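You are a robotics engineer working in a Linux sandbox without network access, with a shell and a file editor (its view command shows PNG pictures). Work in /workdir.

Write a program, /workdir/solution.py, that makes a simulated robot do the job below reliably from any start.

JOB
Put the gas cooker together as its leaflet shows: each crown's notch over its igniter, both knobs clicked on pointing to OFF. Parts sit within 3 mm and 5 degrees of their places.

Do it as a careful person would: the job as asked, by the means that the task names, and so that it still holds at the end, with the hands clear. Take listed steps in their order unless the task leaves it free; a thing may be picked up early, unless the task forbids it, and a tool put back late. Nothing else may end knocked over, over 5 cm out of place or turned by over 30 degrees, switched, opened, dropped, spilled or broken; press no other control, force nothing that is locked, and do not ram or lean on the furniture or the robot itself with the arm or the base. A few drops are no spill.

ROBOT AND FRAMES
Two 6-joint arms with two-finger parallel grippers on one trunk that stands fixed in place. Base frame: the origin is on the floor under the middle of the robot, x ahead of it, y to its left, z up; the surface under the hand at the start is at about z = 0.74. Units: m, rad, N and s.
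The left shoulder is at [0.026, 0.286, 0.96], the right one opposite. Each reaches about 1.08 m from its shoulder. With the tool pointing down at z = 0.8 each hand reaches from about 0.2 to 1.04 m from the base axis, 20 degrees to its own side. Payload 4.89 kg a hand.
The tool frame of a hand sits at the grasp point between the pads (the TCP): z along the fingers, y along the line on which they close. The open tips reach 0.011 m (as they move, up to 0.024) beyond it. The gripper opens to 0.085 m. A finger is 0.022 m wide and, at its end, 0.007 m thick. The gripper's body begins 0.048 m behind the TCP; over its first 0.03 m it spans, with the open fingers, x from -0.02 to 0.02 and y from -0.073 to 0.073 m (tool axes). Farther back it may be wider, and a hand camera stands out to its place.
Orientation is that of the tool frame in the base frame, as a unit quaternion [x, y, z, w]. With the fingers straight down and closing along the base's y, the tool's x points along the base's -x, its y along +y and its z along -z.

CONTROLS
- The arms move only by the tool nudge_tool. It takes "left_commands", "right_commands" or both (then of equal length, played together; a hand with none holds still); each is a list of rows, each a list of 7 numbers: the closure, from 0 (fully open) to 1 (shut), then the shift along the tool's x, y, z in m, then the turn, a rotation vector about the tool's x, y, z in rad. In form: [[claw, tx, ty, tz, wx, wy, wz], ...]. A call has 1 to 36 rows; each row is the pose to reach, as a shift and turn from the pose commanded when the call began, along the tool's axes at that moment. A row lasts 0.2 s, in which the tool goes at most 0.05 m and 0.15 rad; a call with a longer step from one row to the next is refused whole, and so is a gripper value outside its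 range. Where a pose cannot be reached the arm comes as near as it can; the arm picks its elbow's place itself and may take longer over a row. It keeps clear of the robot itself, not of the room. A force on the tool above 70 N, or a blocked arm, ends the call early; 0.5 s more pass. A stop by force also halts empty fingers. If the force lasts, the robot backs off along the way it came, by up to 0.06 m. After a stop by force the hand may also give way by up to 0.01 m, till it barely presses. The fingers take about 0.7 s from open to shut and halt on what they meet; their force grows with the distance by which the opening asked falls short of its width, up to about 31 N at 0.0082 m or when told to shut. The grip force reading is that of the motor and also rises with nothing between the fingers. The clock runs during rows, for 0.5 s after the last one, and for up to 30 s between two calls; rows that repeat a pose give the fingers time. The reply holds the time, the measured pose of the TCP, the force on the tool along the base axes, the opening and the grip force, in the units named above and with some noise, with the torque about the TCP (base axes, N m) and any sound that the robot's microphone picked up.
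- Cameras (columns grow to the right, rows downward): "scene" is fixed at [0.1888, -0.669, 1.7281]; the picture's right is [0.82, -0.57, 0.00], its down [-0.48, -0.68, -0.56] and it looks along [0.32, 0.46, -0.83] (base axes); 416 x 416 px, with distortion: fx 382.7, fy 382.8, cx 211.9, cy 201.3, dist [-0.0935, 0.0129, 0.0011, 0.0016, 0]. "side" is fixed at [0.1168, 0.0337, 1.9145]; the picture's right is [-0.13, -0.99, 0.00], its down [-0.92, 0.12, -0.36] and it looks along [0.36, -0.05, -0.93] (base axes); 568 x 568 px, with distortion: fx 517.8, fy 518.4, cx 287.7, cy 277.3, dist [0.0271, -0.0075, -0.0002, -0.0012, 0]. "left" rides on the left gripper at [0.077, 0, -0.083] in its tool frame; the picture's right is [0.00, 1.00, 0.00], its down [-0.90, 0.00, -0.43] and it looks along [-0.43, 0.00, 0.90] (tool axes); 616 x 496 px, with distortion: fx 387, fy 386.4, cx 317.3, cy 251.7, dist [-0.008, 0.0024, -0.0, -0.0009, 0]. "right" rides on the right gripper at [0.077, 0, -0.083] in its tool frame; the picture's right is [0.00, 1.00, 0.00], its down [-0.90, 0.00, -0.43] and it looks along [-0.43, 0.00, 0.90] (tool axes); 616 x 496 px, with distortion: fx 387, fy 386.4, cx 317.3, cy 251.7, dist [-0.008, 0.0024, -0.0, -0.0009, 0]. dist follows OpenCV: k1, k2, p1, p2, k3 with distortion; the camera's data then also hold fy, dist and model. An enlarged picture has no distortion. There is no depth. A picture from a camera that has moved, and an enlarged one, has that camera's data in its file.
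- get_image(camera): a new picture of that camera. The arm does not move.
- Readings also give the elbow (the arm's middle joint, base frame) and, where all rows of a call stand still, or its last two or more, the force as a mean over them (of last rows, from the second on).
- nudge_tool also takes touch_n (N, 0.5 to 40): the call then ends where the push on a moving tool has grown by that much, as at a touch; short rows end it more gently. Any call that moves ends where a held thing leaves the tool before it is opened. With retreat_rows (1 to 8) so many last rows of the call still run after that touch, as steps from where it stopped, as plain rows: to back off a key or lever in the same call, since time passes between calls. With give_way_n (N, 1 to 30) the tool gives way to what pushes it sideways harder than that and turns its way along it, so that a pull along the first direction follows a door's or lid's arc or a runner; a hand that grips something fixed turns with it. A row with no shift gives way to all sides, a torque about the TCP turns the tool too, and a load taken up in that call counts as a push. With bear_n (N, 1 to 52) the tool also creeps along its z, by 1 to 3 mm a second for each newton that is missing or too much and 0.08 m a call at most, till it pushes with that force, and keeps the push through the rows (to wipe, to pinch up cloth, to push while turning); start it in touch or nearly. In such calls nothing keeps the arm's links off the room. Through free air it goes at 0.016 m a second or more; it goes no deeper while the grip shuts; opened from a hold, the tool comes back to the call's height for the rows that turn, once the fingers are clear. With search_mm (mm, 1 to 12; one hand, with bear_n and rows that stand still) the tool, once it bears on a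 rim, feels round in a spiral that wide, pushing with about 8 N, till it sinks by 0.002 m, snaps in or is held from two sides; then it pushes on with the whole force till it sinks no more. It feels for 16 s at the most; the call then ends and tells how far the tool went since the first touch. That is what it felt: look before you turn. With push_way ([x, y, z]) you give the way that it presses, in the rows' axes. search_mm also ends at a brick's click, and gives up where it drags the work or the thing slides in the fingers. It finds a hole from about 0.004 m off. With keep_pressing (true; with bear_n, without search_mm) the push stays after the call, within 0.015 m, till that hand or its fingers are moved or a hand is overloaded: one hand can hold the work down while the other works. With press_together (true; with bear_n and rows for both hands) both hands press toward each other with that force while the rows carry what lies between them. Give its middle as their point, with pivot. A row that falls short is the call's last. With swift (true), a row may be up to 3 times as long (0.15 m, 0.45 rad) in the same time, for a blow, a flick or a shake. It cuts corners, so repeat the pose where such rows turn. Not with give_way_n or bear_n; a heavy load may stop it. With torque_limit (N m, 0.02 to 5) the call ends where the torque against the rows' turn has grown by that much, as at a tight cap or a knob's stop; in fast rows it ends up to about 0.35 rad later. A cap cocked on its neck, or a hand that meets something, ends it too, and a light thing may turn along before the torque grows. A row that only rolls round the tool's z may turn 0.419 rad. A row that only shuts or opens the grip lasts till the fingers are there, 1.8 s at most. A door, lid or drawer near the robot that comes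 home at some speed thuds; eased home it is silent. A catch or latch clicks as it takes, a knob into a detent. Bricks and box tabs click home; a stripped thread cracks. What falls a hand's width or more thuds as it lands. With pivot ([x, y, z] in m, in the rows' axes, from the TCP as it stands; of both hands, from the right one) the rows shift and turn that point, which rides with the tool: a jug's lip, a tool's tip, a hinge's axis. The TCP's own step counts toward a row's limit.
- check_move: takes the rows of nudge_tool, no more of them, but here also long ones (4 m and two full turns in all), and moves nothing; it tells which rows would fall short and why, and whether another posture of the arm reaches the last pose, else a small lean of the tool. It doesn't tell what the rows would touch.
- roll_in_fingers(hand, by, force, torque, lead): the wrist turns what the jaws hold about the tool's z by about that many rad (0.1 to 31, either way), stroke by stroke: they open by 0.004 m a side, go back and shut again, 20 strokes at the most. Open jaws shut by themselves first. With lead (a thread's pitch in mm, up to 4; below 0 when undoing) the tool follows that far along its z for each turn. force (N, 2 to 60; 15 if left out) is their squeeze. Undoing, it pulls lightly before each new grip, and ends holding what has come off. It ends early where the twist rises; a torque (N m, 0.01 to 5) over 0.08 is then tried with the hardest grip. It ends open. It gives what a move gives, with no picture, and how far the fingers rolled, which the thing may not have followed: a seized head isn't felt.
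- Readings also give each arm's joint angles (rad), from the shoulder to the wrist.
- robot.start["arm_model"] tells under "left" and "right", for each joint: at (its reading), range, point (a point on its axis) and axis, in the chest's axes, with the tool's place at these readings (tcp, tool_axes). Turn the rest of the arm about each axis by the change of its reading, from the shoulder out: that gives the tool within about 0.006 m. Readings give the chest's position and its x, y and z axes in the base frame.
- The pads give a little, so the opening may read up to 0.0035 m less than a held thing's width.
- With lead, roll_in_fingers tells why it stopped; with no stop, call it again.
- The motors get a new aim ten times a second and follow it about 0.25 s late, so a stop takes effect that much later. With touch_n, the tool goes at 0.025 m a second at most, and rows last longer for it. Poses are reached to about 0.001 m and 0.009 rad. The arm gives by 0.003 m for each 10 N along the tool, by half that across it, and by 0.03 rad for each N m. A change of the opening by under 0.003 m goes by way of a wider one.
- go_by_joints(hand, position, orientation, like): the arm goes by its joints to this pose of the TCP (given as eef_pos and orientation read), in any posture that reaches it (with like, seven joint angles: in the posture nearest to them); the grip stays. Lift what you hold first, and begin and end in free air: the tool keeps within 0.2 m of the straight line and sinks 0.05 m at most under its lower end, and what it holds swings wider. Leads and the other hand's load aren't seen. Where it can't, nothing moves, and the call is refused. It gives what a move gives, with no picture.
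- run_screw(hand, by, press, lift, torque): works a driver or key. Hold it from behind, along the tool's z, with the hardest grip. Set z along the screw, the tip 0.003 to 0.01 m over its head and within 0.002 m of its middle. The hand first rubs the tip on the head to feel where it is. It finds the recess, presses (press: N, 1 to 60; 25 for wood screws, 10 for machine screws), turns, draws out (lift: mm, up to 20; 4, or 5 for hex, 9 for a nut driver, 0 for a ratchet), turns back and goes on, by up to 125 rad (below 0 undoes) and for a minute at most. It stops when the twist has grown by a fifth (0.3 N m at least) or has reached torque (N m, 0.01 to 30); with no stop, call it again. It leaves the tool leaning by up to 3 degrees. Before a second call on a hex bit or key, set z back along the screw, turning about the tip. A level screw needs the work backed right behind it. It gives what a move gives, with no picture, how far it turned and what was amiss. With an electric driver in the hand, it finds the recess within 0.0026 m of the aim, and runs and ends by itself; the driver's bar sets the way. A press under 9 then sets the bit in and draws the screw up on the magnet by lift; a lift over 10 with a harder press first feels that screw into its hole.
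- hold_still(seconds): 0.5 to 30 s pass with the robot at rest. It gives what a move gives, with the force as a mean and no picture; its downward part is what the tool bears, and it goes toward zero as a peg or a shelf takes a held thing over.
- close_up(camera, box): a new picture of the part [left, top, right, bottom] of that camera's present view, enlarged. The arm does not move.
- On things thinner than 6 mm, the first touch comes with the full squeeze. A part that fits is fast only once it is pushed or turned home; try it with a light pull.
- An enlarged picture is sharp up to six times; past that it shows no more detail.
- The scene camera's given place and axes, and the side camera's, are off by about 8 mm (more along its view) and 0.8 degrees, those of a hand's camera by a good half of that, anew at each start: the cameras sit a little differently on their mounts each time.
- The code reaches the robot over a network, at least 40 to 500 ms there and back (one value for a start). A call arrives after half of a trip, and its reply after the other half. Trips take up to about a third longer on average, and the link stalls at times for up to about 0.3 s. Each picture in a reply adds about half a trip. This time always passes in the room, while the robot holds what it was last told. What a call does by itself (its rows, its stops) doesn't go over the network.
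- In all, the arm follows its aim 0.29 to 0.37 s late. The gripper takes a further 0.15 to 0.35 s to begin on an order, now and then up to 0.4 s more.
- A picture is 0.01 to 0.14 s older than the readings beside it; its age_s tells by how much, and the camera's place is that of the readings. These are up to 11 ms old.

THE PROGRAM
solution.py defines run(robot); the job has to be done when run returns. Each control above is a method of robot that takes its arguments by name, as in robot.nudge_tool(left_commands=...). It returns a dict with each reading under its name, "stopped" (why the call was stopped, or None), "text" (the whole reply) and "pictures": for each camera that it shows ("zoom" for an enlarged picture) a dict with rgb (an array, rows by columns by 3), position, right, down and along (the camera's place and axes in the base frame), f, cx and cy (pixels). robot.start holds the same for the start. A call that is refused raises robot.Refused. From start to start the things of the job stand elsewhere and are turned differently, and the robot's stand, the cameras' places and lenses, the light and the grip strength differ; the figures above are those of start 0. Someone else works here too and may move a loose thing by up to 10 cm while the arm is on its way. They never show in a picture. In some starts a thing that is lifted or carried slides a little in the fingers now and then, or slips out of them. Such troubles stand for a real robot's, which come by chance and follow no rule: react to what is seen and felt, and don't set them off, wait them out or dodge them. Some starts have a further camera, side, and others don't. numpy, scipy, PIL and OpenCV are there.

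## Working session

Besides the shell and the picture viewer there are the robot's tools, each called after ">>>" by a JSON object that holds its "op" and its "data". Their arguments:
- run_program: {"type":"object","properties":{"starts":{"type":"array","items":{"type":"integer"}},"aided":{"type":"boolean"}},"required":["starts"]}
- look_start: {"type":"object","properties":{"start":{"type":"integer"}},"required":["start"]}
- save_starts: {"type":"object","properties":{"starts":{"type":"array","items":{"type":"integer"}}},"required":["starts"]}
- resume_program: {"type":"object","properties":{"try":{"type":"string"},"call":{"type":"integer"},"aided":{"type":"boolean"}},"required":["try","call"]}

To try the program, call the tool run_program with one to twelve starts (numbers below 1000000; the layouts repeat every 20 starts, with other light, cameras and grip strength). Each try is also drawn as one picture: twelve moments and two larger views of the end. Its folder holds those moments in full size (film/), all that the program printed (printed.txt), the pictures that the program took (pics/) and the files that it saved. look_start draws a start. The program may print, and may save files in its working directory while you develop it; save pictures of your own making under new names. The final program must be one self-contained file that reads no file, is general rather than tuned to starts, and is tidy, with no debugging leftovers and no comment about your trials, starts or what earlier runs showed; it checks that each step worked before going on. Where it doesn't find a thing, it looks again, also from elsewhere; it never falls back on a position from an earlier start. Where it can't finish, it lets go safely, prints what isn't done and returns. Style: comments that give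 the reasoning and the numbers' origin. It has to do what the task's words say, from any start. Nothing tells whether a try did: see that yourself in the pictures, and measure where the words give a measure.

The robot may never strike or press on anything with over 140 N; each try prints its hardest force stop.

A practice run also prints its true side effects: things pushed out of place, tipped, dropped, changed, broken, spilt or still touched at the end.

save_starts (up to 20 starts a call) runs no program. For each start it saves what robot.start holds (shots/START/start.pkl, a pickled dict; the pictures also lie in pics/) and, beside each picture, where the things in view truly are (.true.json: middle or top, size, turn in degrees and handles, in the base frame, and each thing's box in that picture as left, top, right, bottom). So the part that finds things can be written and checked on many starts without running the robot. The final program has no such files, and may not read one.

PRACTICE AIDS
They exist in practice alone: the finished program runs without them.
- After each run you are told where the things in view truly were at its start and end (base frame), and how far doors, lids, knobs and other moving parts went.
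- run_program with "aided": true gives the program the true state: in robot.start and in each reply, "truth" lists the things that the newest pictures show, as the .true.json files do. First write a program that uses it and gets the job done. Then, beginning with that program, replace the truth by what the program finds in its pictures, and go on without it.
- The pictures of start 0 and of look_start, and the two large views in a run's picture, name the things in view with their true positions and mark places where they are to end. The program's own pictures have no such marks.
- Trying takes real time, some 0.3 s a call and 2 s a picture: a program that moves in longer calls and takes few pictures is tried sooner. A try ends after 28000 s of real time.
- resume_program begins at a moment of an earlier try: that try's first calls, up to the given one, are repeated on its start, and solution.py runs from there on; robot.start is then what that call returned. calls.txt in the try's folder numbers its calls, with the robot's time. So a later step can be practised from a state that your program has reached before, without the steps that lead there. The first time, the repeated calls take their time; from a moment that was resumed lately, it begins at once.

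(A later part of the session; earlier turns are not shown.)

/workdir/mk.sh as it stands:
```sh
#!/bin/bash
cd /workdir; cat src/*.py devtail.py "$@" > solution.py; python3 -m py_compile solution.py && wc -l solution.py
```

```bash
cd /workdir && cat src/e_hand.py src/f_plan.py
```

```text
# ---------------------------------------------------------------------------
# Moving a hand
# ---------------------------------------------------------------------------

class Trouble(Exception):
    """A step did not go as meant; the part is looked for and tried again."""


class Missing(Exception):
    """A thing was not found, however it was looked for; the job cannot go on."""


class Dropped(Trouble):
    """The part has left the fingers, about at this point."""

    def __init__(self, shape, point):
        super().__init__(f'the {shape.name} slipped out of the fingers')
        self.shape, self.point = shape, point


class Hand:
    """One arm with its gripper and camera. The newest readings are shared by both hands."""

    def __init__(self, robot, readings, name):
        self.robot, self.readings, self.name = robot, readings, name
        self.side = 1 if name == 'left' else -1
        self.closure = 0.0
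        self.mount = np.eye(4)
        self.gains = 1.0        # for red, green and blue, against its camera's colour cast
        self.cooker = None      # the cooker's pose as this hand measures it
        self.load = None        # (shape, pose in the tool frame) of what it holds
        self.heard = ''         # the sounds during its moves
        # The arm is of the common six-joint type with three parallel joints; its lengths come from the model.
        model = robot.start['arm_model'][name]
        point = np.array(model['point']) + robot.start['chest position']
        across = np.array(model['axis'][1])

        def in_plane(vector):
            return norm(vector - across * (vector @ across))

        self.base = point[0]
        self.offset = (point[6] - point[0]) @ across
        self.span = in_plane(point[3] - point[1]) + in_plane(point[4] - point[3])
        self.knuckle = abs((point[6] - point[4]) @ model['axis'][5])
        self.flange = abs(np.subtract(model['tcp'], model['point'][5]) @ model['axis'][6])
        self.roll_limit = model['range'][6][1]

    def reading(self, key):
        return self.readings[f'{self.name}_{key}']

    @property
    def pose(self):
        return frame(Rotation.from_quat(self.reading('orientation')).as_matrix(), self.reading('eef_pos'))

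    @property
    def opening(self):
        return max(self.reading('gripper_width'), 0.0)

    @property
    def clicked(self):
        """A knob snaps as it takes and pops as it comes off."""
        return self.heard.rfind('snap') > self.heard.rfind('pop')

    def posture(self, tool):
        """For a tool pose: the arm's bearing, the last joint's angle, the share of the arm's
        full stretch that it takes, and the middles of the three wrist joints."""
        wrist = tool[:3, 3] - self.flange * tool[:3, 2]
        out = wrist - self.base
        bearing = np.arctan2(out[1], out[0]) - np.arcsin(np.clip(self.offset / norm(out[:2]), -1, 1))
        across = heading(bearing + np.pi / 2)
        ahead = np.cross(tool[:3, 2], across)
        ahead /= norm(ahead) + 1e-9
        roll = np.arctan2(ahead @ tool[:3, 1], -ahead @ tool[:3, 0])
        second = wrist - self.knuckle * ahead
        first = second - self.offset * across
        return bearing, -roll, norm(first - self.base) / self.span, np.array([wrist, second, first])

    def split(self, tool):
        """A tool's orientation as a lean from straight down and a turn about the vertical. The turn
        is counted the way the last joint has to go, so that a path never runs into that joint's stop."""
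        lean = swing(-Z, tool[:3, 2])
        twist = yaw_of(turn(-lean) @ tool @ inverse(DOWN))
        bearing, roll = self.posture(tool)[:2]
        return lean, bearing + roll + wrap(twist - bearing - roll)

    def between(self, start, end, shares):
        """Tool poses on the way from one to another; what is held goes in a straight line."""
        pivot = apply(self.load[1], self.load[0].middle) if self.load else np.zeros(3)
        first, last = ([*apply(tool, pivot), *np.hstack(self.split(tool))] for tool in (start, end))
        steps = [np.add(first, share * np.subtract(last, first)) for share in shares]
        return [shift(step[:3]) @ turn(step[3:6]) @ turn(Z * step[6]) @ DOWN @ shift(-pivot) for step in steps]

    def play(self, poses, **options):
        """Send one call of rows, one for each pose. Gives why it stopped, or None."""
        start = self.pose
        back = inverse(start)
        rows = [[float(value) for value in (self.closure, *(back @ pose)[:3, 3], *rotation_vector((back @ pose)[:3, :3]))]
                for pose in poses]
        try:
            reply = self.robot.nudge_tool(**{self.name + '_commands': rows}, **options)
        except self.robot.Refused as refusal:
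            raise Trouble(f'a move was refused ({refusal})') from None
        self.readings.update(reply)
        self.heard += str(reply.get('heard', ''))
        stopped = reply['stopped']
        if self.load and ('left the tool' in (stopped or '') or self.opening < 1.5 * MM):
            (shape, held), self.load = self.load, None
            first, last = (apply(tool @ held, shape.middle) for tool in (start, self.pose))
            # The arm goes on for about two rows after the loss.
            raise Dropped(shape, last + (first - last) * min(0.06 / (norm(first - last) + 1e-9), 1))
        return stopped

    def move(self, *targets, step=0.04, **options):
        """Go through tool poses in rows of at most step (m). Gives why it stopped, or None."""
        poses = []
        for start, end in zip((self.pose,) + targets, targets):
            fine = self.between(start, end, np.linspace(0, 1, 9))
            legs = [inverse(a) @ b for a, b in zip(fine, fine[1:])]
            # A row may turn 0.15 rad; gentler rows turn less as well.
            rows = 8 * max(max(norm(leg[:3, 3]) / step, norm(rotation_vector(leg[:3, :3])) / min(0.13, 5 * step)) for leg in legs)
            poses += self.between(start, end, np.linspace(0, 1, int(rows) + 2)[1:])
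        # Two rows at rest let the arm settle, so that the reading also holds for a picture.
        poses += poses[-1:] * 2
        while poses:
            # A call takes 36 rows, and a rotation vector is only unique below half a turn.
            turns = [norm(rotation_vector(self.pose[:3, :3].T @ pose[:3, :3])) for pose in poses[:36]]
            count = next((k for k, angle in enumerate(turns) if angle > 2.9), len(turns))
            stopped = self.play(poses[:count], **options)
            poses = poses[count:]
            if stopped:
                return stopped
            if poses and norm(poses[0][:3, 3] - self.pose[:3, 3]) > 0.049:
                return 'it fell short'
        return None

    def open_to(self, opening):
        """Set the fingers while standing still; 0 grips with full force."""
        self.closure = float(np.clip(1 - opening / FULL_OPENING, 0, 1))
        self.play([self.pose] * 3)

    def look(self):
        """A picture, placed by the pose reading: that is truer than the place the picture comes with."""
        picture = self.robot.get_image(camera=self.name)['pictures'][self.name]
        return View(picture, self.pose, self.mount, self.opening, self.gains)


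# ---------------------------------------------------------------------------
# Choosing grips and paths
# ---------------------------------------------------------------------------

EASY, BLOCKED, HOPELESS = 7, 15, 60     # marks on the scale of awkwardness
# The tilt (degrees) at which a part's centre of mass passes over its lowest edge, so that it no longer rights itself.
TOPPLE = {'pan': 95, 'crown': 80, 'cap': 85, 'grid': 64, 'knob': 61}


class Terrain:
    """How high things stand over each spot of the table."""

    CELL, CORNER = 2 * MM, np.array([0.0, -1.0])

    def __init__(self, table, hulls):
        self.table = table
        heights = np.full((1000, 650), table + MM, np.float32)
        for hull in sorted(hulls, key=lambda hull: hull[:, 2].max()):
            outline = cv2.convexHull(np.round((hull[:, :2] - self.CORNER) / self.CELL).astype(np.int32))
            cv2.fillConvexPoly(heights, outline, float(max(hull[:, 2].max(), table + MM)))
        self.tight = cv2.dilate(heights, np.ones((3, 3), np.uint8))
        # With 10 mm to spare all round, and as if there were a board everywhere.
        self.roomy = np.maximum(cv2.dilate(heights, cv2.getStructuringElement(cv2.MORPH_ELLIPSE, (11, 11))), table + BOARD)

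    def depth(self, points, heights):
        """How far the deepest point is under a height map; below zero it is clear by that much."""
        at = np.clip(np.round((points[..., :2] - self.CORNER) / self.CELL).astype(int), 0, np.array(heights.shape[::-1]) - 1)
        return (heights[at[..., 1], at[..., 0]] - points[..., 2]).max(axis=-1)


class Grip:
    """A way to hold a part: the tool's pose in the part's frame, the width it closes on,
    the opening to approach and let go with, and how much worse than the best way it is."""

    def __init__(self, tip, axes, width, spare, penalty=0.0):
        self.width, self.opening, self.penalty = width * MM, min((width + spare) * MM, FULL_OPENING), penalty
        self.tool = shift(np.asarray(tip) * MM) @ axes @ shift(-Z * finger_reach(self.width))

    @property
    def points(self):
        return hand_points(self.opening, self.width)


SPINS = [turn(Z * angle) for angle in np.arange(0, 360, 10) * DEG]


@functools.lru_cache(None)
def fitting_grips(shape):
    """The grips that are good enough to fit a part with. The finger tips' places are given in mm."""
    width = shape.width / MM
    if shape.kind == 'pan':
        # Wider than the gripper opens, so its 3.5 mm wall is pinched, with the fingers at the wall's slant.
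        return [Grip(apply(spin, (width / 2 - 6.6, 0, 6)), spin @ turn(Y * 21 * DEG) @ roll @ DOWN, 3.5, 9.5)
                for spin in SPINS for roll in SPINS[9::18]]
    if shape.kind == 'crown':
        # The tips stay above the ring's lower edge, and the fingers leave the notch in sight.
        return [Grip((0, 0, 12.5), spin @ DOWN, width, 16, abs(spin[1, 0]) + 0.3 * (spin[0, 0] < 0)) for spin in SPINS]
    if shape.kind == 'cap':
        return [Grip((0, 0, 7.3), spin @ DOWN, width, 16) for spin in SPINS]
    if shape.kind == 'grid':
        # By a pan support, as near the middle as the cap allows; best with the camera over the middle.
        return [Grip(apply(spin, (45, 0, 41)), spin @ roll @ DOWN, 5.5, 18, penalty)
                for spin in SPINS[::9] for roll, penalty in zip(SPINS[::18], (0, 3))]
    # The ridge lines a knob up between the pads; round the base will do where the ridge is out of reach.
    return ([Grip((0, 0, 17.5), spin @ DOWN, 10, 16) for spin in SPINS[::18]]
            + [Grip((0, 0, 7), spin @ DOWN, width, 14, 4) for spin in SPINS])


def swung_grips(contact, axes, width, pitches, inset=0.0):
    """Grips that close along y of these axes on one point, with the fingers swung about that line.

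    The point lies well within the pads or, to keep them off the ground or a wall, near their end or a
    corner; inset moves it along the part's axis toward the hand.
    """
    swings = [axes @ turn(Y * pitch * DEG) @ roll @ DOWN for pitch in pitches for roll in SPINS[::18]]
    return [Grip(contact - inset * swung[2, 2] * Z + apply(swung, (aside, 0, depth)), swung, width, spare, penalty)
            for swung in swings
            for aside, depth, spare, penalty in ((0, 8, 16, 0.5), (0, 4, 16, 1.5), (-7, 4, 16, 2.5), (7, 4, 16, 2.5), (0, 6, 7, 3))]


@functools.lru_cache(None)
def rescue_grips(shape):
    """Grips for a part that lies awkwardly; they serve to lay it down better."""
    width = shape.width / MM
    if shape.kind == 'pan':
        # From below, across the 21 mm between the hole and the foot of the wall, with one finger in the hole.
        families = [(apply(spin, (width / 2 - 14, 0, 1.5)), spin @ SPINS[9], 21, (145, 180, 215)) for spin in SPINS]
    elif shape.kind == 'grid':
        # By a support from above or outside; from below, where a support leaves the frame at 13 degrees.
        families = [(apply(spin, (48, 0, 52)), spin, 5.5, range(-40, 90, 20)) for spin in SPINS[::9]]
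        families += [(apply(spin, (67, 0, 34)), spin @ turn(-Y * 13 * DEG) @ SPINS[9], 5.5, (135, 155, 180, 205, 225))
                     for spin in SPINS[::9]]
    else:
        # Across the drum, from any side.
        bottom, top = shape.drum / MM
        families = [(Z * (top + bottom) / 2, spin, width, range(0, 360, 15), (top - bottom) / 4) for spin in SPINS[:18]]
    return fitting_grips(shape) + [grip for family in families for grip in swung_grips(*family)]


@functools.lru_cache(None)
def groping_grips(shape):
    """Wide open grips for a small part whose place is known only roughly. The part is taken
    to stand 10 mm under the table, so that it is carried high enough however it hangs."""
    return [Grip(apply(spin, (aside, 0, 15 + rise)), spin @ turn(Y * lean * DEG) @ DOWN, shape.width / MM, 85, rise / 2 + abs(aside) / 4)
            for spin in SPINS for lean in range(-24, 25, 12) for aside in (-6, 0, 6) for rise in (0, 4, 8)]


def look_alikes(shape, pose):
    """The poses in which a part is fitted equally well."""
    return [pose @ turn(Z * angle) for angle in np.arange(0, 2 * np.pi - 0.01, shape.period or 15 * DEG)]


def awkwardness(hand, tool, points, terrain):
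    """The cost of a tool pose: about 1 if all is well, and 20 if the hand is 4 mm into something."""
    bearing, roll, stretch, joints = hand.posture(tool)
    points = np.vstack([apply(tool, points), wrist_points(joints)])
    cost = 0.1 * roll ** 2 + 100 * max(abs(roll) - hand.roll_limit + 0.5, 0) ** 2
    # Folded to under 0.18 of its stretch, the arm meets its own shoulder.
    cost += 4000 * max(0.26 - stretch, stretch - 0.9, 0) ** 2
    # Leaning is awkward, and most of all along the parallel joints, where the wrist locks.
    cost += 2 * (1 + tool[2, 2]) + 100 * max(abs(tool[:3, 2] @ heading(bearing + np.pi / 2)) - 0.8, 0)
    cost += 20 * np.clip(terrain.depth(points, terrain.tight) / (4 * MM), 0, 5)
    cost += 2 * np.clip(terrain.depth(points, terrain.roomy) / (10 * MM) + 0.5, 0, 1)
    # The table ends about 0.65 m to each side of the cooker, where a wall may stand,
    # and the leaflet leans back from about 0.21 m behind its middle.
    x, y, _ = (points - apply(hand.cooker, PLATE.mean(axis=0))).T
    behind = x - 0.20 - 0.7 * np.minimum(points[:, 2] - terrain.table, 0.3)
    return cost + 400 * max(np.abs(y).max() - 0.61, 0) + 400 * behind[np.abs(y) < 0.26].max(initial=0)


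def least(options):
    """The option whose first entry, its cost, is lowest."""
    return min(options, key=lambda option: option[0], default=(np.inf, None))


def best_placing(hand, shape, held, goal, points, terrain):
    """The least awkward of a goal's look-alikes for a part held so: (cost, pose of the part)."""
    return least((awkwardness(hand, pose @ inverse(held), points, terrain), pose) for pose in look_alikes(shape, goal))


def must_change_hands(shape, held):
    """A pan or grid that is held from below would, if laid down at a tilt, tip onto the fingers and hang there."""
    return shape.width > FULL_OPENING and held[2, 2] > 0


def best_resting(hand, shape, held, spots, points, terrain, limit=np.inf):
    """How to lay a part that is held so on one of these (cost, spot) pairs: (cost, pose of the part).

    It is laid as nearly upright as the tool can lean, and tips the rest of the way by itself.
    One that should have changed hands is laid on its back again.
    """
    righting = swing(inverse(held)[:3, 2], -Z)
    lean, best = norm(righting), (limit, None)
    tilts = np.array([0, 15, 30, 40, 45, 50, 55, 62, 68, 75, 85, 110, 150]) * DEG
    for tilt in [np.pi] if must_change_hands(shape, held) else tilts[(tilts <= lean) & (tilts >= lean - 82 * DEG)]:
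        risk = 3 * tilt + 20 * np.clip(tilt - (TOPPLE[shape.kind] - 15) * DEG, 0, 1)
        if risk > best[0]:
            break
        for spin in SPINS[::2]:
            pose = spin @ turn(righting * tilt / max(lean, 1e-9))
            pose = shift(-apply(pose, shape.middle) * [1, 1, 0] - apply(pose, shape.corners)[:, 2].min() * Z) @ pose
            best = least([best] + [(risk + cost + awkwardness(hand, shift(spot) @ pose @ inverse(held), points, terrain),
                                    shift(spot) @ pose) for cost, spot in spots if risk + cost < best[0]])
    return best


def picking_costs(hand, pose, grips, terrain, failed):
    """The grips that come from above, cheapest first: (cost, grip). Tool poses that failed before are shunned."""
    options = []
    for grip in grips:
        tool = pose @ grip.tool
        if tool[2, 2] < -np.cos(60 * DEG):
            repeats = sum(np.all(np.less(gap(tool, other), (0.012, 25 * DEG))) for other in failed)
            options.append((grip.penalty + 6 * repeats + awkwardness(hand, tool, grip.points, terrain), grip))
    return sorted(options, key=lambda option: option[0])


def grip_for_fitting(hand, shape, pose, goal, terrain, failed):
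    """The fitting grip that is least awkward both where the part lies and where it goes: (cost, grip)."""
    options = picking_costs(hand, pose, fitting_grips(shape), terrain, failed)
    if not shape.period:
        return least(options)   # a round part can be turned to suit any grip
    placings = {grip: best_placing(hand, shape, inverse(grip.tool), goal, grip.points, terrain)[0] for grip in fitting_grips(shape)}
    return least((cost + placings[grip] - min(placings.values()), grip) for cost, grip in options)


def grip_for_resting(hand, shape, pose, spots, terrain, failed, limit=np.inf):
    """The grip with which a part is best picked up and laid down: (cost, grip)."""
    best, slants = (limit, None), set()
    for cost, grip in picking_costs(hand, pose, rescue_grips(shape), terrain, failed):
        # Grips at the same slant to the part's axis lay it down alike.
        slant = tuple(np.round(grip.tool[2, :3], 1))
        if must_change_hands(shape, inverse(grip.tool)):
            best = least([best, (cost + 6 + 3 * grip.tool[2, 2], grip)])
        elif cost < min(best[0], HOPELESS) and slant not in slants:
            slants.add(slant)
            resting, pose = best_resting(hand, shape, inverse(grip.tool), spots, grip.points, terrain, best[0] - cost)
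            if pose is not None:
                best = cost + resting, grip
    return best


def best_meeting(giver, taker, point, terrain):
    """How a part is best passed from hand to hand at a point: (cost, pose of the part, the taker's grip).

    The taker gets a grip to fit it with, and the two tools lean toward each other alike.
    """
    shape, offered = giver.load[0], inverse(giver.load[1])
    points = hand_points(giver.opening + 16 * MM, giver.opening)
    occupied, options = spatial.cKDTree(apply(offered, points)), []
    for grip in fitting_grips(shape):
        if occupied.query(apply(grip.tool, grip.points))[0].min() > 15 * MM:
            halves = [offered[:3, 2] + sign * grip.tool[:3, 2] for sign in (-1, 1)]
            for across in heading(np.array([45, 65, 90, 115, 135]) * DEG * taker.side):
                axes = Rotation.align_vectors([across, -Z], halves)[0].as_matrix()
                pose = frame(axes, point) @ shift(-shape.middle)
                options.append((grip.penalty + awkwardness(giver, pose @ offered, points, terrain)
                                + awkwardness(taker, pose @ grip.tool, grip.points, terrain), pose, grip))
    return min(options, key=lambda option: option[0], default=(np.inf, None, None))


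def route(hand, target, terrain):
    """Tool poses that lead to a target in an arch over whatever stands on the way."""
    points, spare = hand_points((1 - hand.closure) * FULL_OPENING, hand.opening), 20 * MM
    if hand.load:
        shape, held = hand.load
        points = np.vstack([hand_points(hand.opening, hand.opening), apply(held, np.vstack([shape.corners, shape.on]))])
        spare = 12 * MM
    shares = np.linspace(0, 1, 60)
    path = hand.between(hand.pose, target, shares)
    lifts = np.array([max(terrain.depth(np.vstack([apply(pose, points), wrist_points(hand.posture(pose)[3])]), terrain.roomy) + spare, 0)
                      for pose in path])
    # The arch is the taut string over the lifts that are needed.
    arch = [0]
    while arch[-1] < len(path) - 1:
        k = arch[-1]
        slopes = (lifts[k + 1:] - lifts[k]) / (shares[k + 1:] - shares[k])
        arch.append(len(path) - 1 - slopes[::-1].argmax())
    return *(shift(Z * lifts[k]) @ path[k] for k in arch if lifts[k] > 0), target


def camera_pose(eye, pitch, yaw=0.0, aside=0.0):
    """The tool pose that puts the camera at a point, looking ahead of straight down by pitch and to the left by aside."""
    axes = turn(Z * yaw) @ turn(X * aside) @ turn(Y * (CAMERA_LEAN - pitch)) @ DOWN
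    return shift(eye) @ axes @ shift(-CAMERA_ON_TOOL[:3, 3])
```

```bash
cd /workdir && ./mk.sh
```

```text
2046 solution.py
```

>>> {"op": "run_program", "data": {"starts": [200,201,202,203,204,205,206,207]}}

```text
start 200: the program ran to its end; ended at 566 s after 300 calls; force stops 0; side effects: none; picture: runs/023_start200/film.png
truly, at the start (base frame, m): cooker body middle [0.504, -0.07, 0.788], turned -90.0 degrees; large drip pan middle [0.413, -0.479, 0.756], turned -56.0 degrees; large burner crown middle [0.501, -0.349, 0.76], turned 137.0 degrees; large cooker ring cap middle [0.595, -0.348, 0.756], turned -21.0 degrees; square cooker grid middle [0.645, -0.504, 0.772], turned 78.0 degrees; small drip pan middle [0.382, 0.323, 0.756], turned -170.0 degrees; small burner crown middle [0.519, 0.18, 0.76], turned -26.0 degrees; small cooker ring cap middle [0.691, 0.208, 0.756], turned 80.0 degrees; square cooker grid middle [0.643, 0.395, 0.772], turned 156.0 degrees; gas knob middle [0.677, 0.04, 0.754], turned -94.0 degrees; gas knob middle [0.392, 0.201, 0.762], turned -20.0 degrees; parts board middle [0.528, 0.276, 0.744], turned -88.0 degrees; gas cooker leaflet middle [0.833, -0.061, 0.873], turned -87.0 degrees; parts board middle [0.503, -0.421, 0.744], turned -93.0 degrees
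truly, at the end (base frame, m): cooker body middle [0.504, -0.07, 0.788], turned -90.0 degrees; large drip pan middle [0.529, 0.021, 0.81], turned 2.0 degrees; large burner crown middle [0.528, 0.023, 0.826], turned -180.0 degrees; large cooker ring cap middle [0.528, 0.023, 0.839], turned 25.0 degrees; square cooker grid middle [0.528, -0.162, 0.83], turned 0.0 degrees; small drip pan middle [0.529, -0.162, 0.81], turned 179.0 degrees; small burner crown middle [0.528, -0.162, 0.826], turned -180.0 degrees; small cooker ring cap middle [0.529, -0.162, 0.839], turned 51.0 degrees; square cooker grid middle [0.527, 0.021, 0.83], turned 90.0 degrees; gas knob middle [0.405, -0.162, 0.818], turned -90.0 degrees; gas knob middle [0.405, 0.022, 0.818], turned -90.0 degrees; parts board middle [0.503, -0.421, 0.744], turned -93.0 degrees; parts board middle [0.528, 0.276, 0.744], turned -88.0 degrees
Trouble: the small drip pan slipped out of the fingers.
Trouble: the knob is no longer where it was seen.
The cooker is put together.

start 201: the program ran to its end; ended at 530 s after 286 calls; force stops 0; side effects: none; picture: runs/023_start201/film.png
truly, at the start (base frame, m): cooker body middle [0.554, 0.03, 0.788], turned -90.0 degrees; large drip pan middle [0.44, -0.425, 0.756], turned -70.0 degrees; large burner crown middle [0.448, -0.238, 0.76], turned -146.0 degrees; large cooker ring cap middle [0.564, -0.249, 0.756], turned -105.0 degrees; square cooker grid middle [0.611, -0.404, 0.772], turned 83.0 degrees; small drip pan middle [0.401, 0.503, 0.756], turned 90.0 degrees; small burner crown middle [0.533, 0.459, 0.76], turned 2.0 degrees; small cooker ring cap middle [0.393, 0.332, 0.756], turned 38.0 degrees; square cooker grid middle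 [0.679, 0.464, 0.772], turned -99.0 degrees; gas knob middle [0.731, -0.118, 0.754], turned 78.0 degrees; gas knob middle [0.653, 0.313, 0.762], turned -92.0 degrees; parts board middle [0.55, 0.399, 0.744], turned -88.0 degrees; parts board middle [0.556, -0.325, 0.744], turned -91.0 degrees; gas cooker leaflet middle [0.885, 0.014, 0.873], turned -91.0 degrees
truly, at the end (base frame, m): cooker body middle [0.554, 0.03, 0.788], turned -90.0 degrees; large drip pan middle [0.578, 0.122, 0.81], turned -25.0 degrees; large burner crown middle [0.578, 0.122, 0.826], turned -180.0 degrees; large cooker ring cap middle [0.578, 0.121, 0.839], turned -75.0 degrees; square cooker grid middle [0.578, -0.061, 0.83], turned 90.0 degrees; small drip pan middle [0.579, -0.062, 0.81], turned 31.0 degrees; small burner crown middle [0.579, -0.062, 0.826], turned -180.0 degrees; small cooker ring cap middle [0.579, -0.062, 0.839], turned -10.0 degrees; square cooker grid middle [0.578, 0.122, 0.83], turned 0.0 degrees; gas knob middle [0.455, -0.062, 0.818], turned -90.0 degrees; gas knob middle [0.455, 0.122, 0.818], turned -90.0 degrees; parts board middle [0.55, 0.399, 0.744], turned -88.0 degrees; parts board middle [0.556, -0.325, 0.744], turned -91.0 degrees
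Trouble: the small crown slipped out of the fingers.
Trouble: the grid slipped out of the fingers.
The cooker is put together.

start 202: the program ran to its end; ended at 570 s after 281 calls; force stops 0; side effects: none; picture: runs/023_start202/film.png
truly, at the start (base frame, m): cooker body middle [0.653, -0.036, 0.788], turned 5.0 degrees; large drip pan middle [0.508, -0.463, 0.756], turned 150.0 degrees; large burner crown middle [0.743, -0.365, 0.76], turned -99.0 degrees; large cooker ring cap middle [0.639, -0.317, 0.756], turned -90.0 degrees; square cooker grid middle [0.768, -0.515, 0.772], turned 72.0 degrees; small drip pan middle [0.608, 0.399, 0.755], turned -74.0 degrees; small burner crown middle [0.519, 0.2, 0.76], turned -64.0 degrees; small cooker ring cap middle [0.603, 0.205, 0.756], turned -13.0 degrees; square cooker grid middle [0.819, 0.318, 0.772], turned 94.0 degrees; gas knob middle [0.596, -0.231, 0.754], turned 146.0 degrees; gas knob middle [0.697, 0.275, 0.762], turned -100.0 degrees; parts board middle [0.654, 0.262, 0.744], turned -90.0 degrees; parts board middle [0.654, -0.402, 0.744], turned -90.0 degrees
truly, at the end (base frame, m): cooker body middle [0.653, -0.036, 0.788], turned 5.0 degrees; large drip pan middle [0.56, -0.02, 0.81], turned -174.0 degrees; large burner crown middle [0.56, -0.021, 0.826], turned -85.0 degrees; large cooker ring cap middle [0.56, -0.021, 0.839], turned -50.0 degrees; square cooker grid middle [0.742, -0.004, 0.83], turned 95.0 degrees; small drip pan middle [0.742, -0.004, 0.81], turned -100.0 degrees; small burner crown middle [0.742, -0.004, 0.826], turned -85.0 degrees; small cooker ring cap middle [0.741, -0.004, 0.839], turned -22.0 degrees; square cooker grid middle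 [0.559, -0.022, 0.83], turned 95.0 degrees; gas knob middle [0.571, -0.143, 0.818], turned 5.0 degrees; gas knob middle [0.754, -0.126, 0.818], turned 5.0 degrees; parts board middle [0.654, -0.402, 0.744], turned -90.0 degrees; parts board middle [0.654, 0.262, 0.744], turned -90.0 degrees
Trouble: the small crown slipped out of the fingers.
Trouble: the large cap slipped out of the fingers.
Trouble: the large cap is no longer where it was seen.
The cooker is put together.

start 203: the program ran to its end; ended at 500 s after 256 calls; force stops 0; side effects: none; picture: runs/023_start203/film.png
truly, at the start (base frame, m): cooker body middle [0.654, -0.02, 0.788], turned -90.0 degrees; large drip pan middle [0.534, -0.485, 0.756], turned -79.0 degrees; large burner crown middle [0.544, -0.267, 0.76], turned -145.0 degrees; large cooker ring cap middle [0.639, -0.267, 0.756], turned -90.0 degrees; square cooker grid middle [0.749, -0.432, 0.772], turned 93.0 degrees; small drip pan middle [0.541, 0.395, 0.756], turned 98.0 degrees; small burner crown middle [0.532, 0.243, 0.76], turned -6.0 degrees; small cooker ring cap middle [0.656, 0.265, 0.756], turned -75.0 degrees; square cooker grid middle [0.714, 0.45, 0.772], turned 112.0 degrees; gas knob middle [0.72, -0.289, 0.762], turned 78.0 degrees; gas knob middle [0.907, 0.317, 0.754], turned -166.0 degrees; parts board middle [0.673, 0.335, 0.744], turned -87.0 degrees; parts board middle [0.654, -0.352, 0.744], turned -90.0 degrees
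truly, at the end (base frame, m): cooker body middle [0.654, -0.02, 0.788], turned -90.0 degrees; large drip pan middle [0.678, 0.071, 0.81], turned -33.0 degrees; large burner crown middle [0.677, 0.072, 0.826], turned -180.0 degrees; large cooker ring cap middle [0.677, 0.071, 0.839], turned -122.0 degrees; square cooker grid middle [0.678, -0.113, 0.83], turned 90.0 degrees; small drip pan middle [0.678, -0.111, 0.81], turned 53.0 degrees; small burner crown middle [0.678, -0.111, 0.826], turned -179.0 degrees; small cooker ring cap middle [0.678, -0.11, 0.839], turned -105.0 degrees; square cooker grid middle [0.678, 0.071, 0.83], turned 90.0 degrees; gas knob middle [0.555, 0.072, 0.818], turned -90.0 degrees; gas knob middle [0.555, -0.112, 0.818], turned -90.0 degrees; parts board middle [0.654, -0.352, 0.744], turned -90.0 degrees; parts board middle [0.673, 0.335, 0.744], turned -87.0 degrees
The cooker is put together.

start 204: the program ran to its end; ended at 603 s after 299 calls; force stops 0; side effects: none; picture: runs/023_start204/film.png
truly, at the start (base frame, m): cooker body middle [0.604, -0.07, 0.788], turned -90.0 degrees; large drip pan middle [0.49, -0.495, 0.756], turned -170.0 degrees; large burner crown middle [0.702, -0.394, 0.76], turned -10.0 degrees; large cooker ring cap middle [0.554, -0.379, 0.756], turned -83.0 degrees; square cooker grid middle [0.649, -0.532, 0.772], turned 1.0 degrees; small drip pan middle [0.506, 0.37, 0.756], turned -79.0 degrees; small burner crown middle [0.435, 0.22, 0.76], turned 11.0 degrees; small cooker ring cap middle [0.624, 0.218, 0.756], turned -75.0 degrees; square cooker grid middle [0.733, 0.364, 0.772], turned -36.0 degrees; gas knob middle [0.48, -0.377, 0.762], turned 2.0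 degrees; gas knob middle [0.738, 0.183, 0.762], turned 168.0 degrees; parts board middle [0.598, 0.278, 0.744], turned -95.0 degrees; parts board middle [0.604, -0.402, 0.744], turned -90.0 degrees; gas cooker leaflet middle [0.92, -0.087, 0.873], turned -96.0 degrees
truly, at the end (base frame, m): cooker body middle [0.604, -0.07, 0.788], turned -90.0 degrees; large drip pan middle [0.627, 0.023, 0.81], turned -109.0 degrees; large burner crown middle [0.629, 0.022, 0.826], turned 180.0 degrees; large cooker ring cap middle [0.629, 0.021, 0.839], turned -53.0 degrees; square cooker grid middle [0.627, -0.162, 0.83], turned -90.0 degrees; small drip pan middle [0.629, -0.162, 0.81], turned -108.0 degrees; small burner crown middle [0.628, -0.162, 0.826], turned -180.0 degrees; small cooker ring cap middle [0.629, -0.163, 0.839], turned -105.0 degrees; square cooker grid middle [0.629, 0.022, 0.83], turned 90.0 degrees; gas knob middle [0.505, -0.162, 0.818], turned -90.0 degrees; gas knob middle [0.505, 0.022, 0.818], turned -90.0 degrees; parts board middle [0.598, 0.278, 0.744], turned -95.0 degrees; parts board middle [0.604, -0.402, 0.744], turned -90.0 degrees
The cooker is put together.

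start 205: the program ran to its end; ended at 518 s after 249 calls; force stops 0; side effects: none; picture: runs/023_start205/film.png
truly, at the start (base frame, m): cooker body middle [0.604, -0.02, 0.788], turned -90.0 degrees; large drip pan middle [0.487, -0.388, 0.756], turned -18.0 degrees; large burner crown middle [0.507, -0.267, 0.76], turned 75.0 degrees; large cooker ring cap middle [0.589, -0.267, 0.756], turned -90.0 degrees; square cooker grid middle [0.743, -0.366, 0.776], turned 142.0 degrees; small drip pan middle [0.502, 0.406, 0.756], turned -9.0 degrees; small burner crown middle [0.514, 0.273, 0.76], turned 40.0 degrees; small cooker ring cap middle [0.618, 0.27, 0.756], turned -160.0 degrees; square cooker grid middle [0.74, 0.451, 0.772], turned -70.0 degrees; gas knob middle [0.78, -0.085, 0.754], turned 89.0 degrees; gas knob middle [0.705, 0.27, 0.762], turned -178.0 degrees; parts board middle [0.634, 0.342, 0.744], turned -84.0 degrees; parts board middle [0.604, -0.352, 0.744], turned -90.0 degrees
truly, at the end (base frame, m): cooker body middle [0.604, -0.02, 0.788], turned -90.0 degrees; large drip pan middle [0.628, 0.073, 0.81], turned 41.0 degrees; large burner crown middle [0.628, 0.073, 0.826], turned -179.0 degrees; large cooker ring cap middle [0.629, 0.073, 0.839], turned -120.0 degrees; square cooker grid middle [0.628, -0.112, 0.83], turned 180.0 degrees; small drip pan middle [0.627, -0.112, 0.81], turned -54.0 degrees; small burner crown middle [0.629, -0.112, 0.826], turned 180.0 degrees; small cooker ring cap middle [0.629, -0.112, 0.839], turned 170.0 degrees; square cooker grid middle [0.627, 0.072, 0.83], turned 0.0 degrees; gas knob middle [0.505, -0.112, 0.818], turned -90.0 degrees; gas knob middle [0.505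, 0.072, 0.818], turned -89.0 degrees; parts board middle [0.604, -0.352, 0.744], turned -90.0 degrees; parts board middle [0.634, 0.342, 0.744], turned -84.0 degrees
The cooker is put together.

start 206: the program ran to its end; ended at 566 s after 273 calls; force stops 0; side effects: none; picture: runs/023_start206/film.png
truly, at the start (base frame, m): cooker body middle [0.554, -0.07, 0.788], turned -90.0 degrees; large drip pan middle [0.41, -0.533, 0.754], turned -170.0 degrees; large burner crown middle [0.378, -0.329, 0.757], turned 172.0 degrees; large cooker ring cap middle [0.539, -0.317, 0.756], turned -90.0 degrees; square cooker grid middle [0.608, -0.451, 0.776], turned -76.0 degrees; small drip pan middle [0.49, 0.394, 0.756], turned -82.0 degrees; small burner crown middle [0.464, 0.172, 0.76], turned 98.0 degrees; small cooker ring cap middle [0.439, 0.29, 0.756], turned 75.0 degrees; square cooker grid middle [0.669, 0.351, 0.772], turned 122.0 degrees; gas knob middle [0.743, -0.342, 0.754], turned 127.0 degrees; gas knob middle [0.692, 0.17, 0.762], turned -113.0 degrees; parts board middle [0.554, -0.402, 0.744], turned -90.0 degrees; parts board middle [0.56, 0.272, 0.744], turned -92.0 degrees; gas cooker leaflet middle [0.877, -0.053, 0.873], turned -91.0 degrees
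truly, at the end (base frame, m): cooker body middle [0.554, -0.07, 0.788], turned -90.0 degrees; large drip pan middle [0.578, 0.021, 0.81], turned -111.0 degrees; large burner crown middle [0.578, 0.022, 0.826], turned -179.0 degrees; large cooker ring cap middle [0.579, 0.022, 0.839], turned 1.0 degrees; square cooker grid middle [0.577, -0.163, 0.83], turned -90.0 degrees; small drip pan middle [0.578, -0.163, 0.81], turned -126.0 degrees; small burner crown middle [0.578, -0.162, 0.826], turned -180.0 degrees; small cooker ring cap middle [0.579, -0.163, 0.839], turned 31.0 degrees; square cooker grid middle [0.578, 0.021, 0.83], turned -180.0 degrees; gas knob middle [0.455, -0.162, 0.818], turned -91.0 degrees; gas knob middle [0.455, 0.022, 0.818], turned -89.0 degrees; parts board middle [0.56, 0.272, 0.744], turned -92.0 degrees; parts board middle [0.554, -0.402, 0.744], turned -90.0 degrees
The cooker is put together.

start 207: the program ran to its end; ended at 456 s after 250 calls; force stops 0; side effects: none; picture: runs/023_start207/film.png
truly, at the start (base frame, m): cooker body middle [0.508, 0.072, 0.788], turned -174.0 degrees; large drip pan middle [0.387, -0.393, 0.755], turned -77.0 degrees; large burner crown middle [0.36, -0.251, 0.76], turned 42.0 degrees; large cooker ring cap middle [0.536, -0.196, 0.756], turned 79.0 degrees; square cooker grid middle [0.573, -0.345, 0.772], turned 75.0 degrees; small drip pan middle [0.388, 0.521, 0.756], turned -104.0 degrees; small burner crown middle [0.454, 0.273, 0.752], turned -149.0 degrees; small cooker ring cap middle [0.533, 0.346, 0.756], turned -144.0 degrees; square cooker grid middle [0.548, 0.539, 0.772], turned 93.0 degrees; gas knob middle [0.645, -0.183, 0.762], turned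 -74.0 degrees; gas knob middle [0.673, 0.347, 0.762], turned -67.0 degrees; parts board middle [0.521, 0.417, 0.744], turned -87.0 degrees; parts board middle [0.504, -0.252, 0.744], turned -90.0 degrees; gas cooker leaflet middle [0.837, 0.099, 0.873], turned -91.0 degrees
truly, at the end (base frame, m): cooker body middle [0.508, 0.072, 0.788], turned -174.0 degrees; large drip pan middle [0.602, 0.059, 0.81], turned -17.0 degrees; large burner crown middle [0.602, 0.059, 0.826], turned 96.0 degrees; large cooker ring cap middle [0.603, 0.059, 0.839], turned 100.0 degrees; square cooker grid middle [0.602, 0.058, 0.83], turned 96.0 degrees; small drip pan middle [0.419, 0.038, 0.81], turned -173.0 degrees; small burner crown middle [0.419, 0.038, 0.826], turned 96.0 degrees; small cooker ring cap middle [0.419, 0.039, 0.839], turned 177.0 degrees; square cooker grid middle [0.419, 0.038, 0.83], turned -174.0 degrees; gas knob middle [0.406, 0.16, 0.818], turned -174.0 degrees; gas knob middle [0.588, 0.181, 0.818], turned -174.0 degrees; parts board middle [0.504, -0.252, 0.744], turned -90.0 degrees; parts board middle [0.521, 0.417, 0.744], turned -87.0 degrees
Trouble: the large drip pan is no longer where it was seen.
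The cooker is put together.
```

```bash
cd /workdir && ls runs/023_start202 | grep -v '^v[0-9]' ; tail -3 runs/023_start202/calls.txt | cut -c1-300; cat runs/023_start202/printed.txt | tail
```

```text
calls.txt
film
film.png
log.txt
pics
printed.txt
solution.py
279 566.3 s nudge_tool
280 566.5 s get_image
281 570.3 s nudge_tool
Trouble: the small crown slipped out of the fingers.
Trouble: the large cap slipped out of the fingers.
Trouble: the large cap is no longer where it was seen.
The cooker is put together.
```

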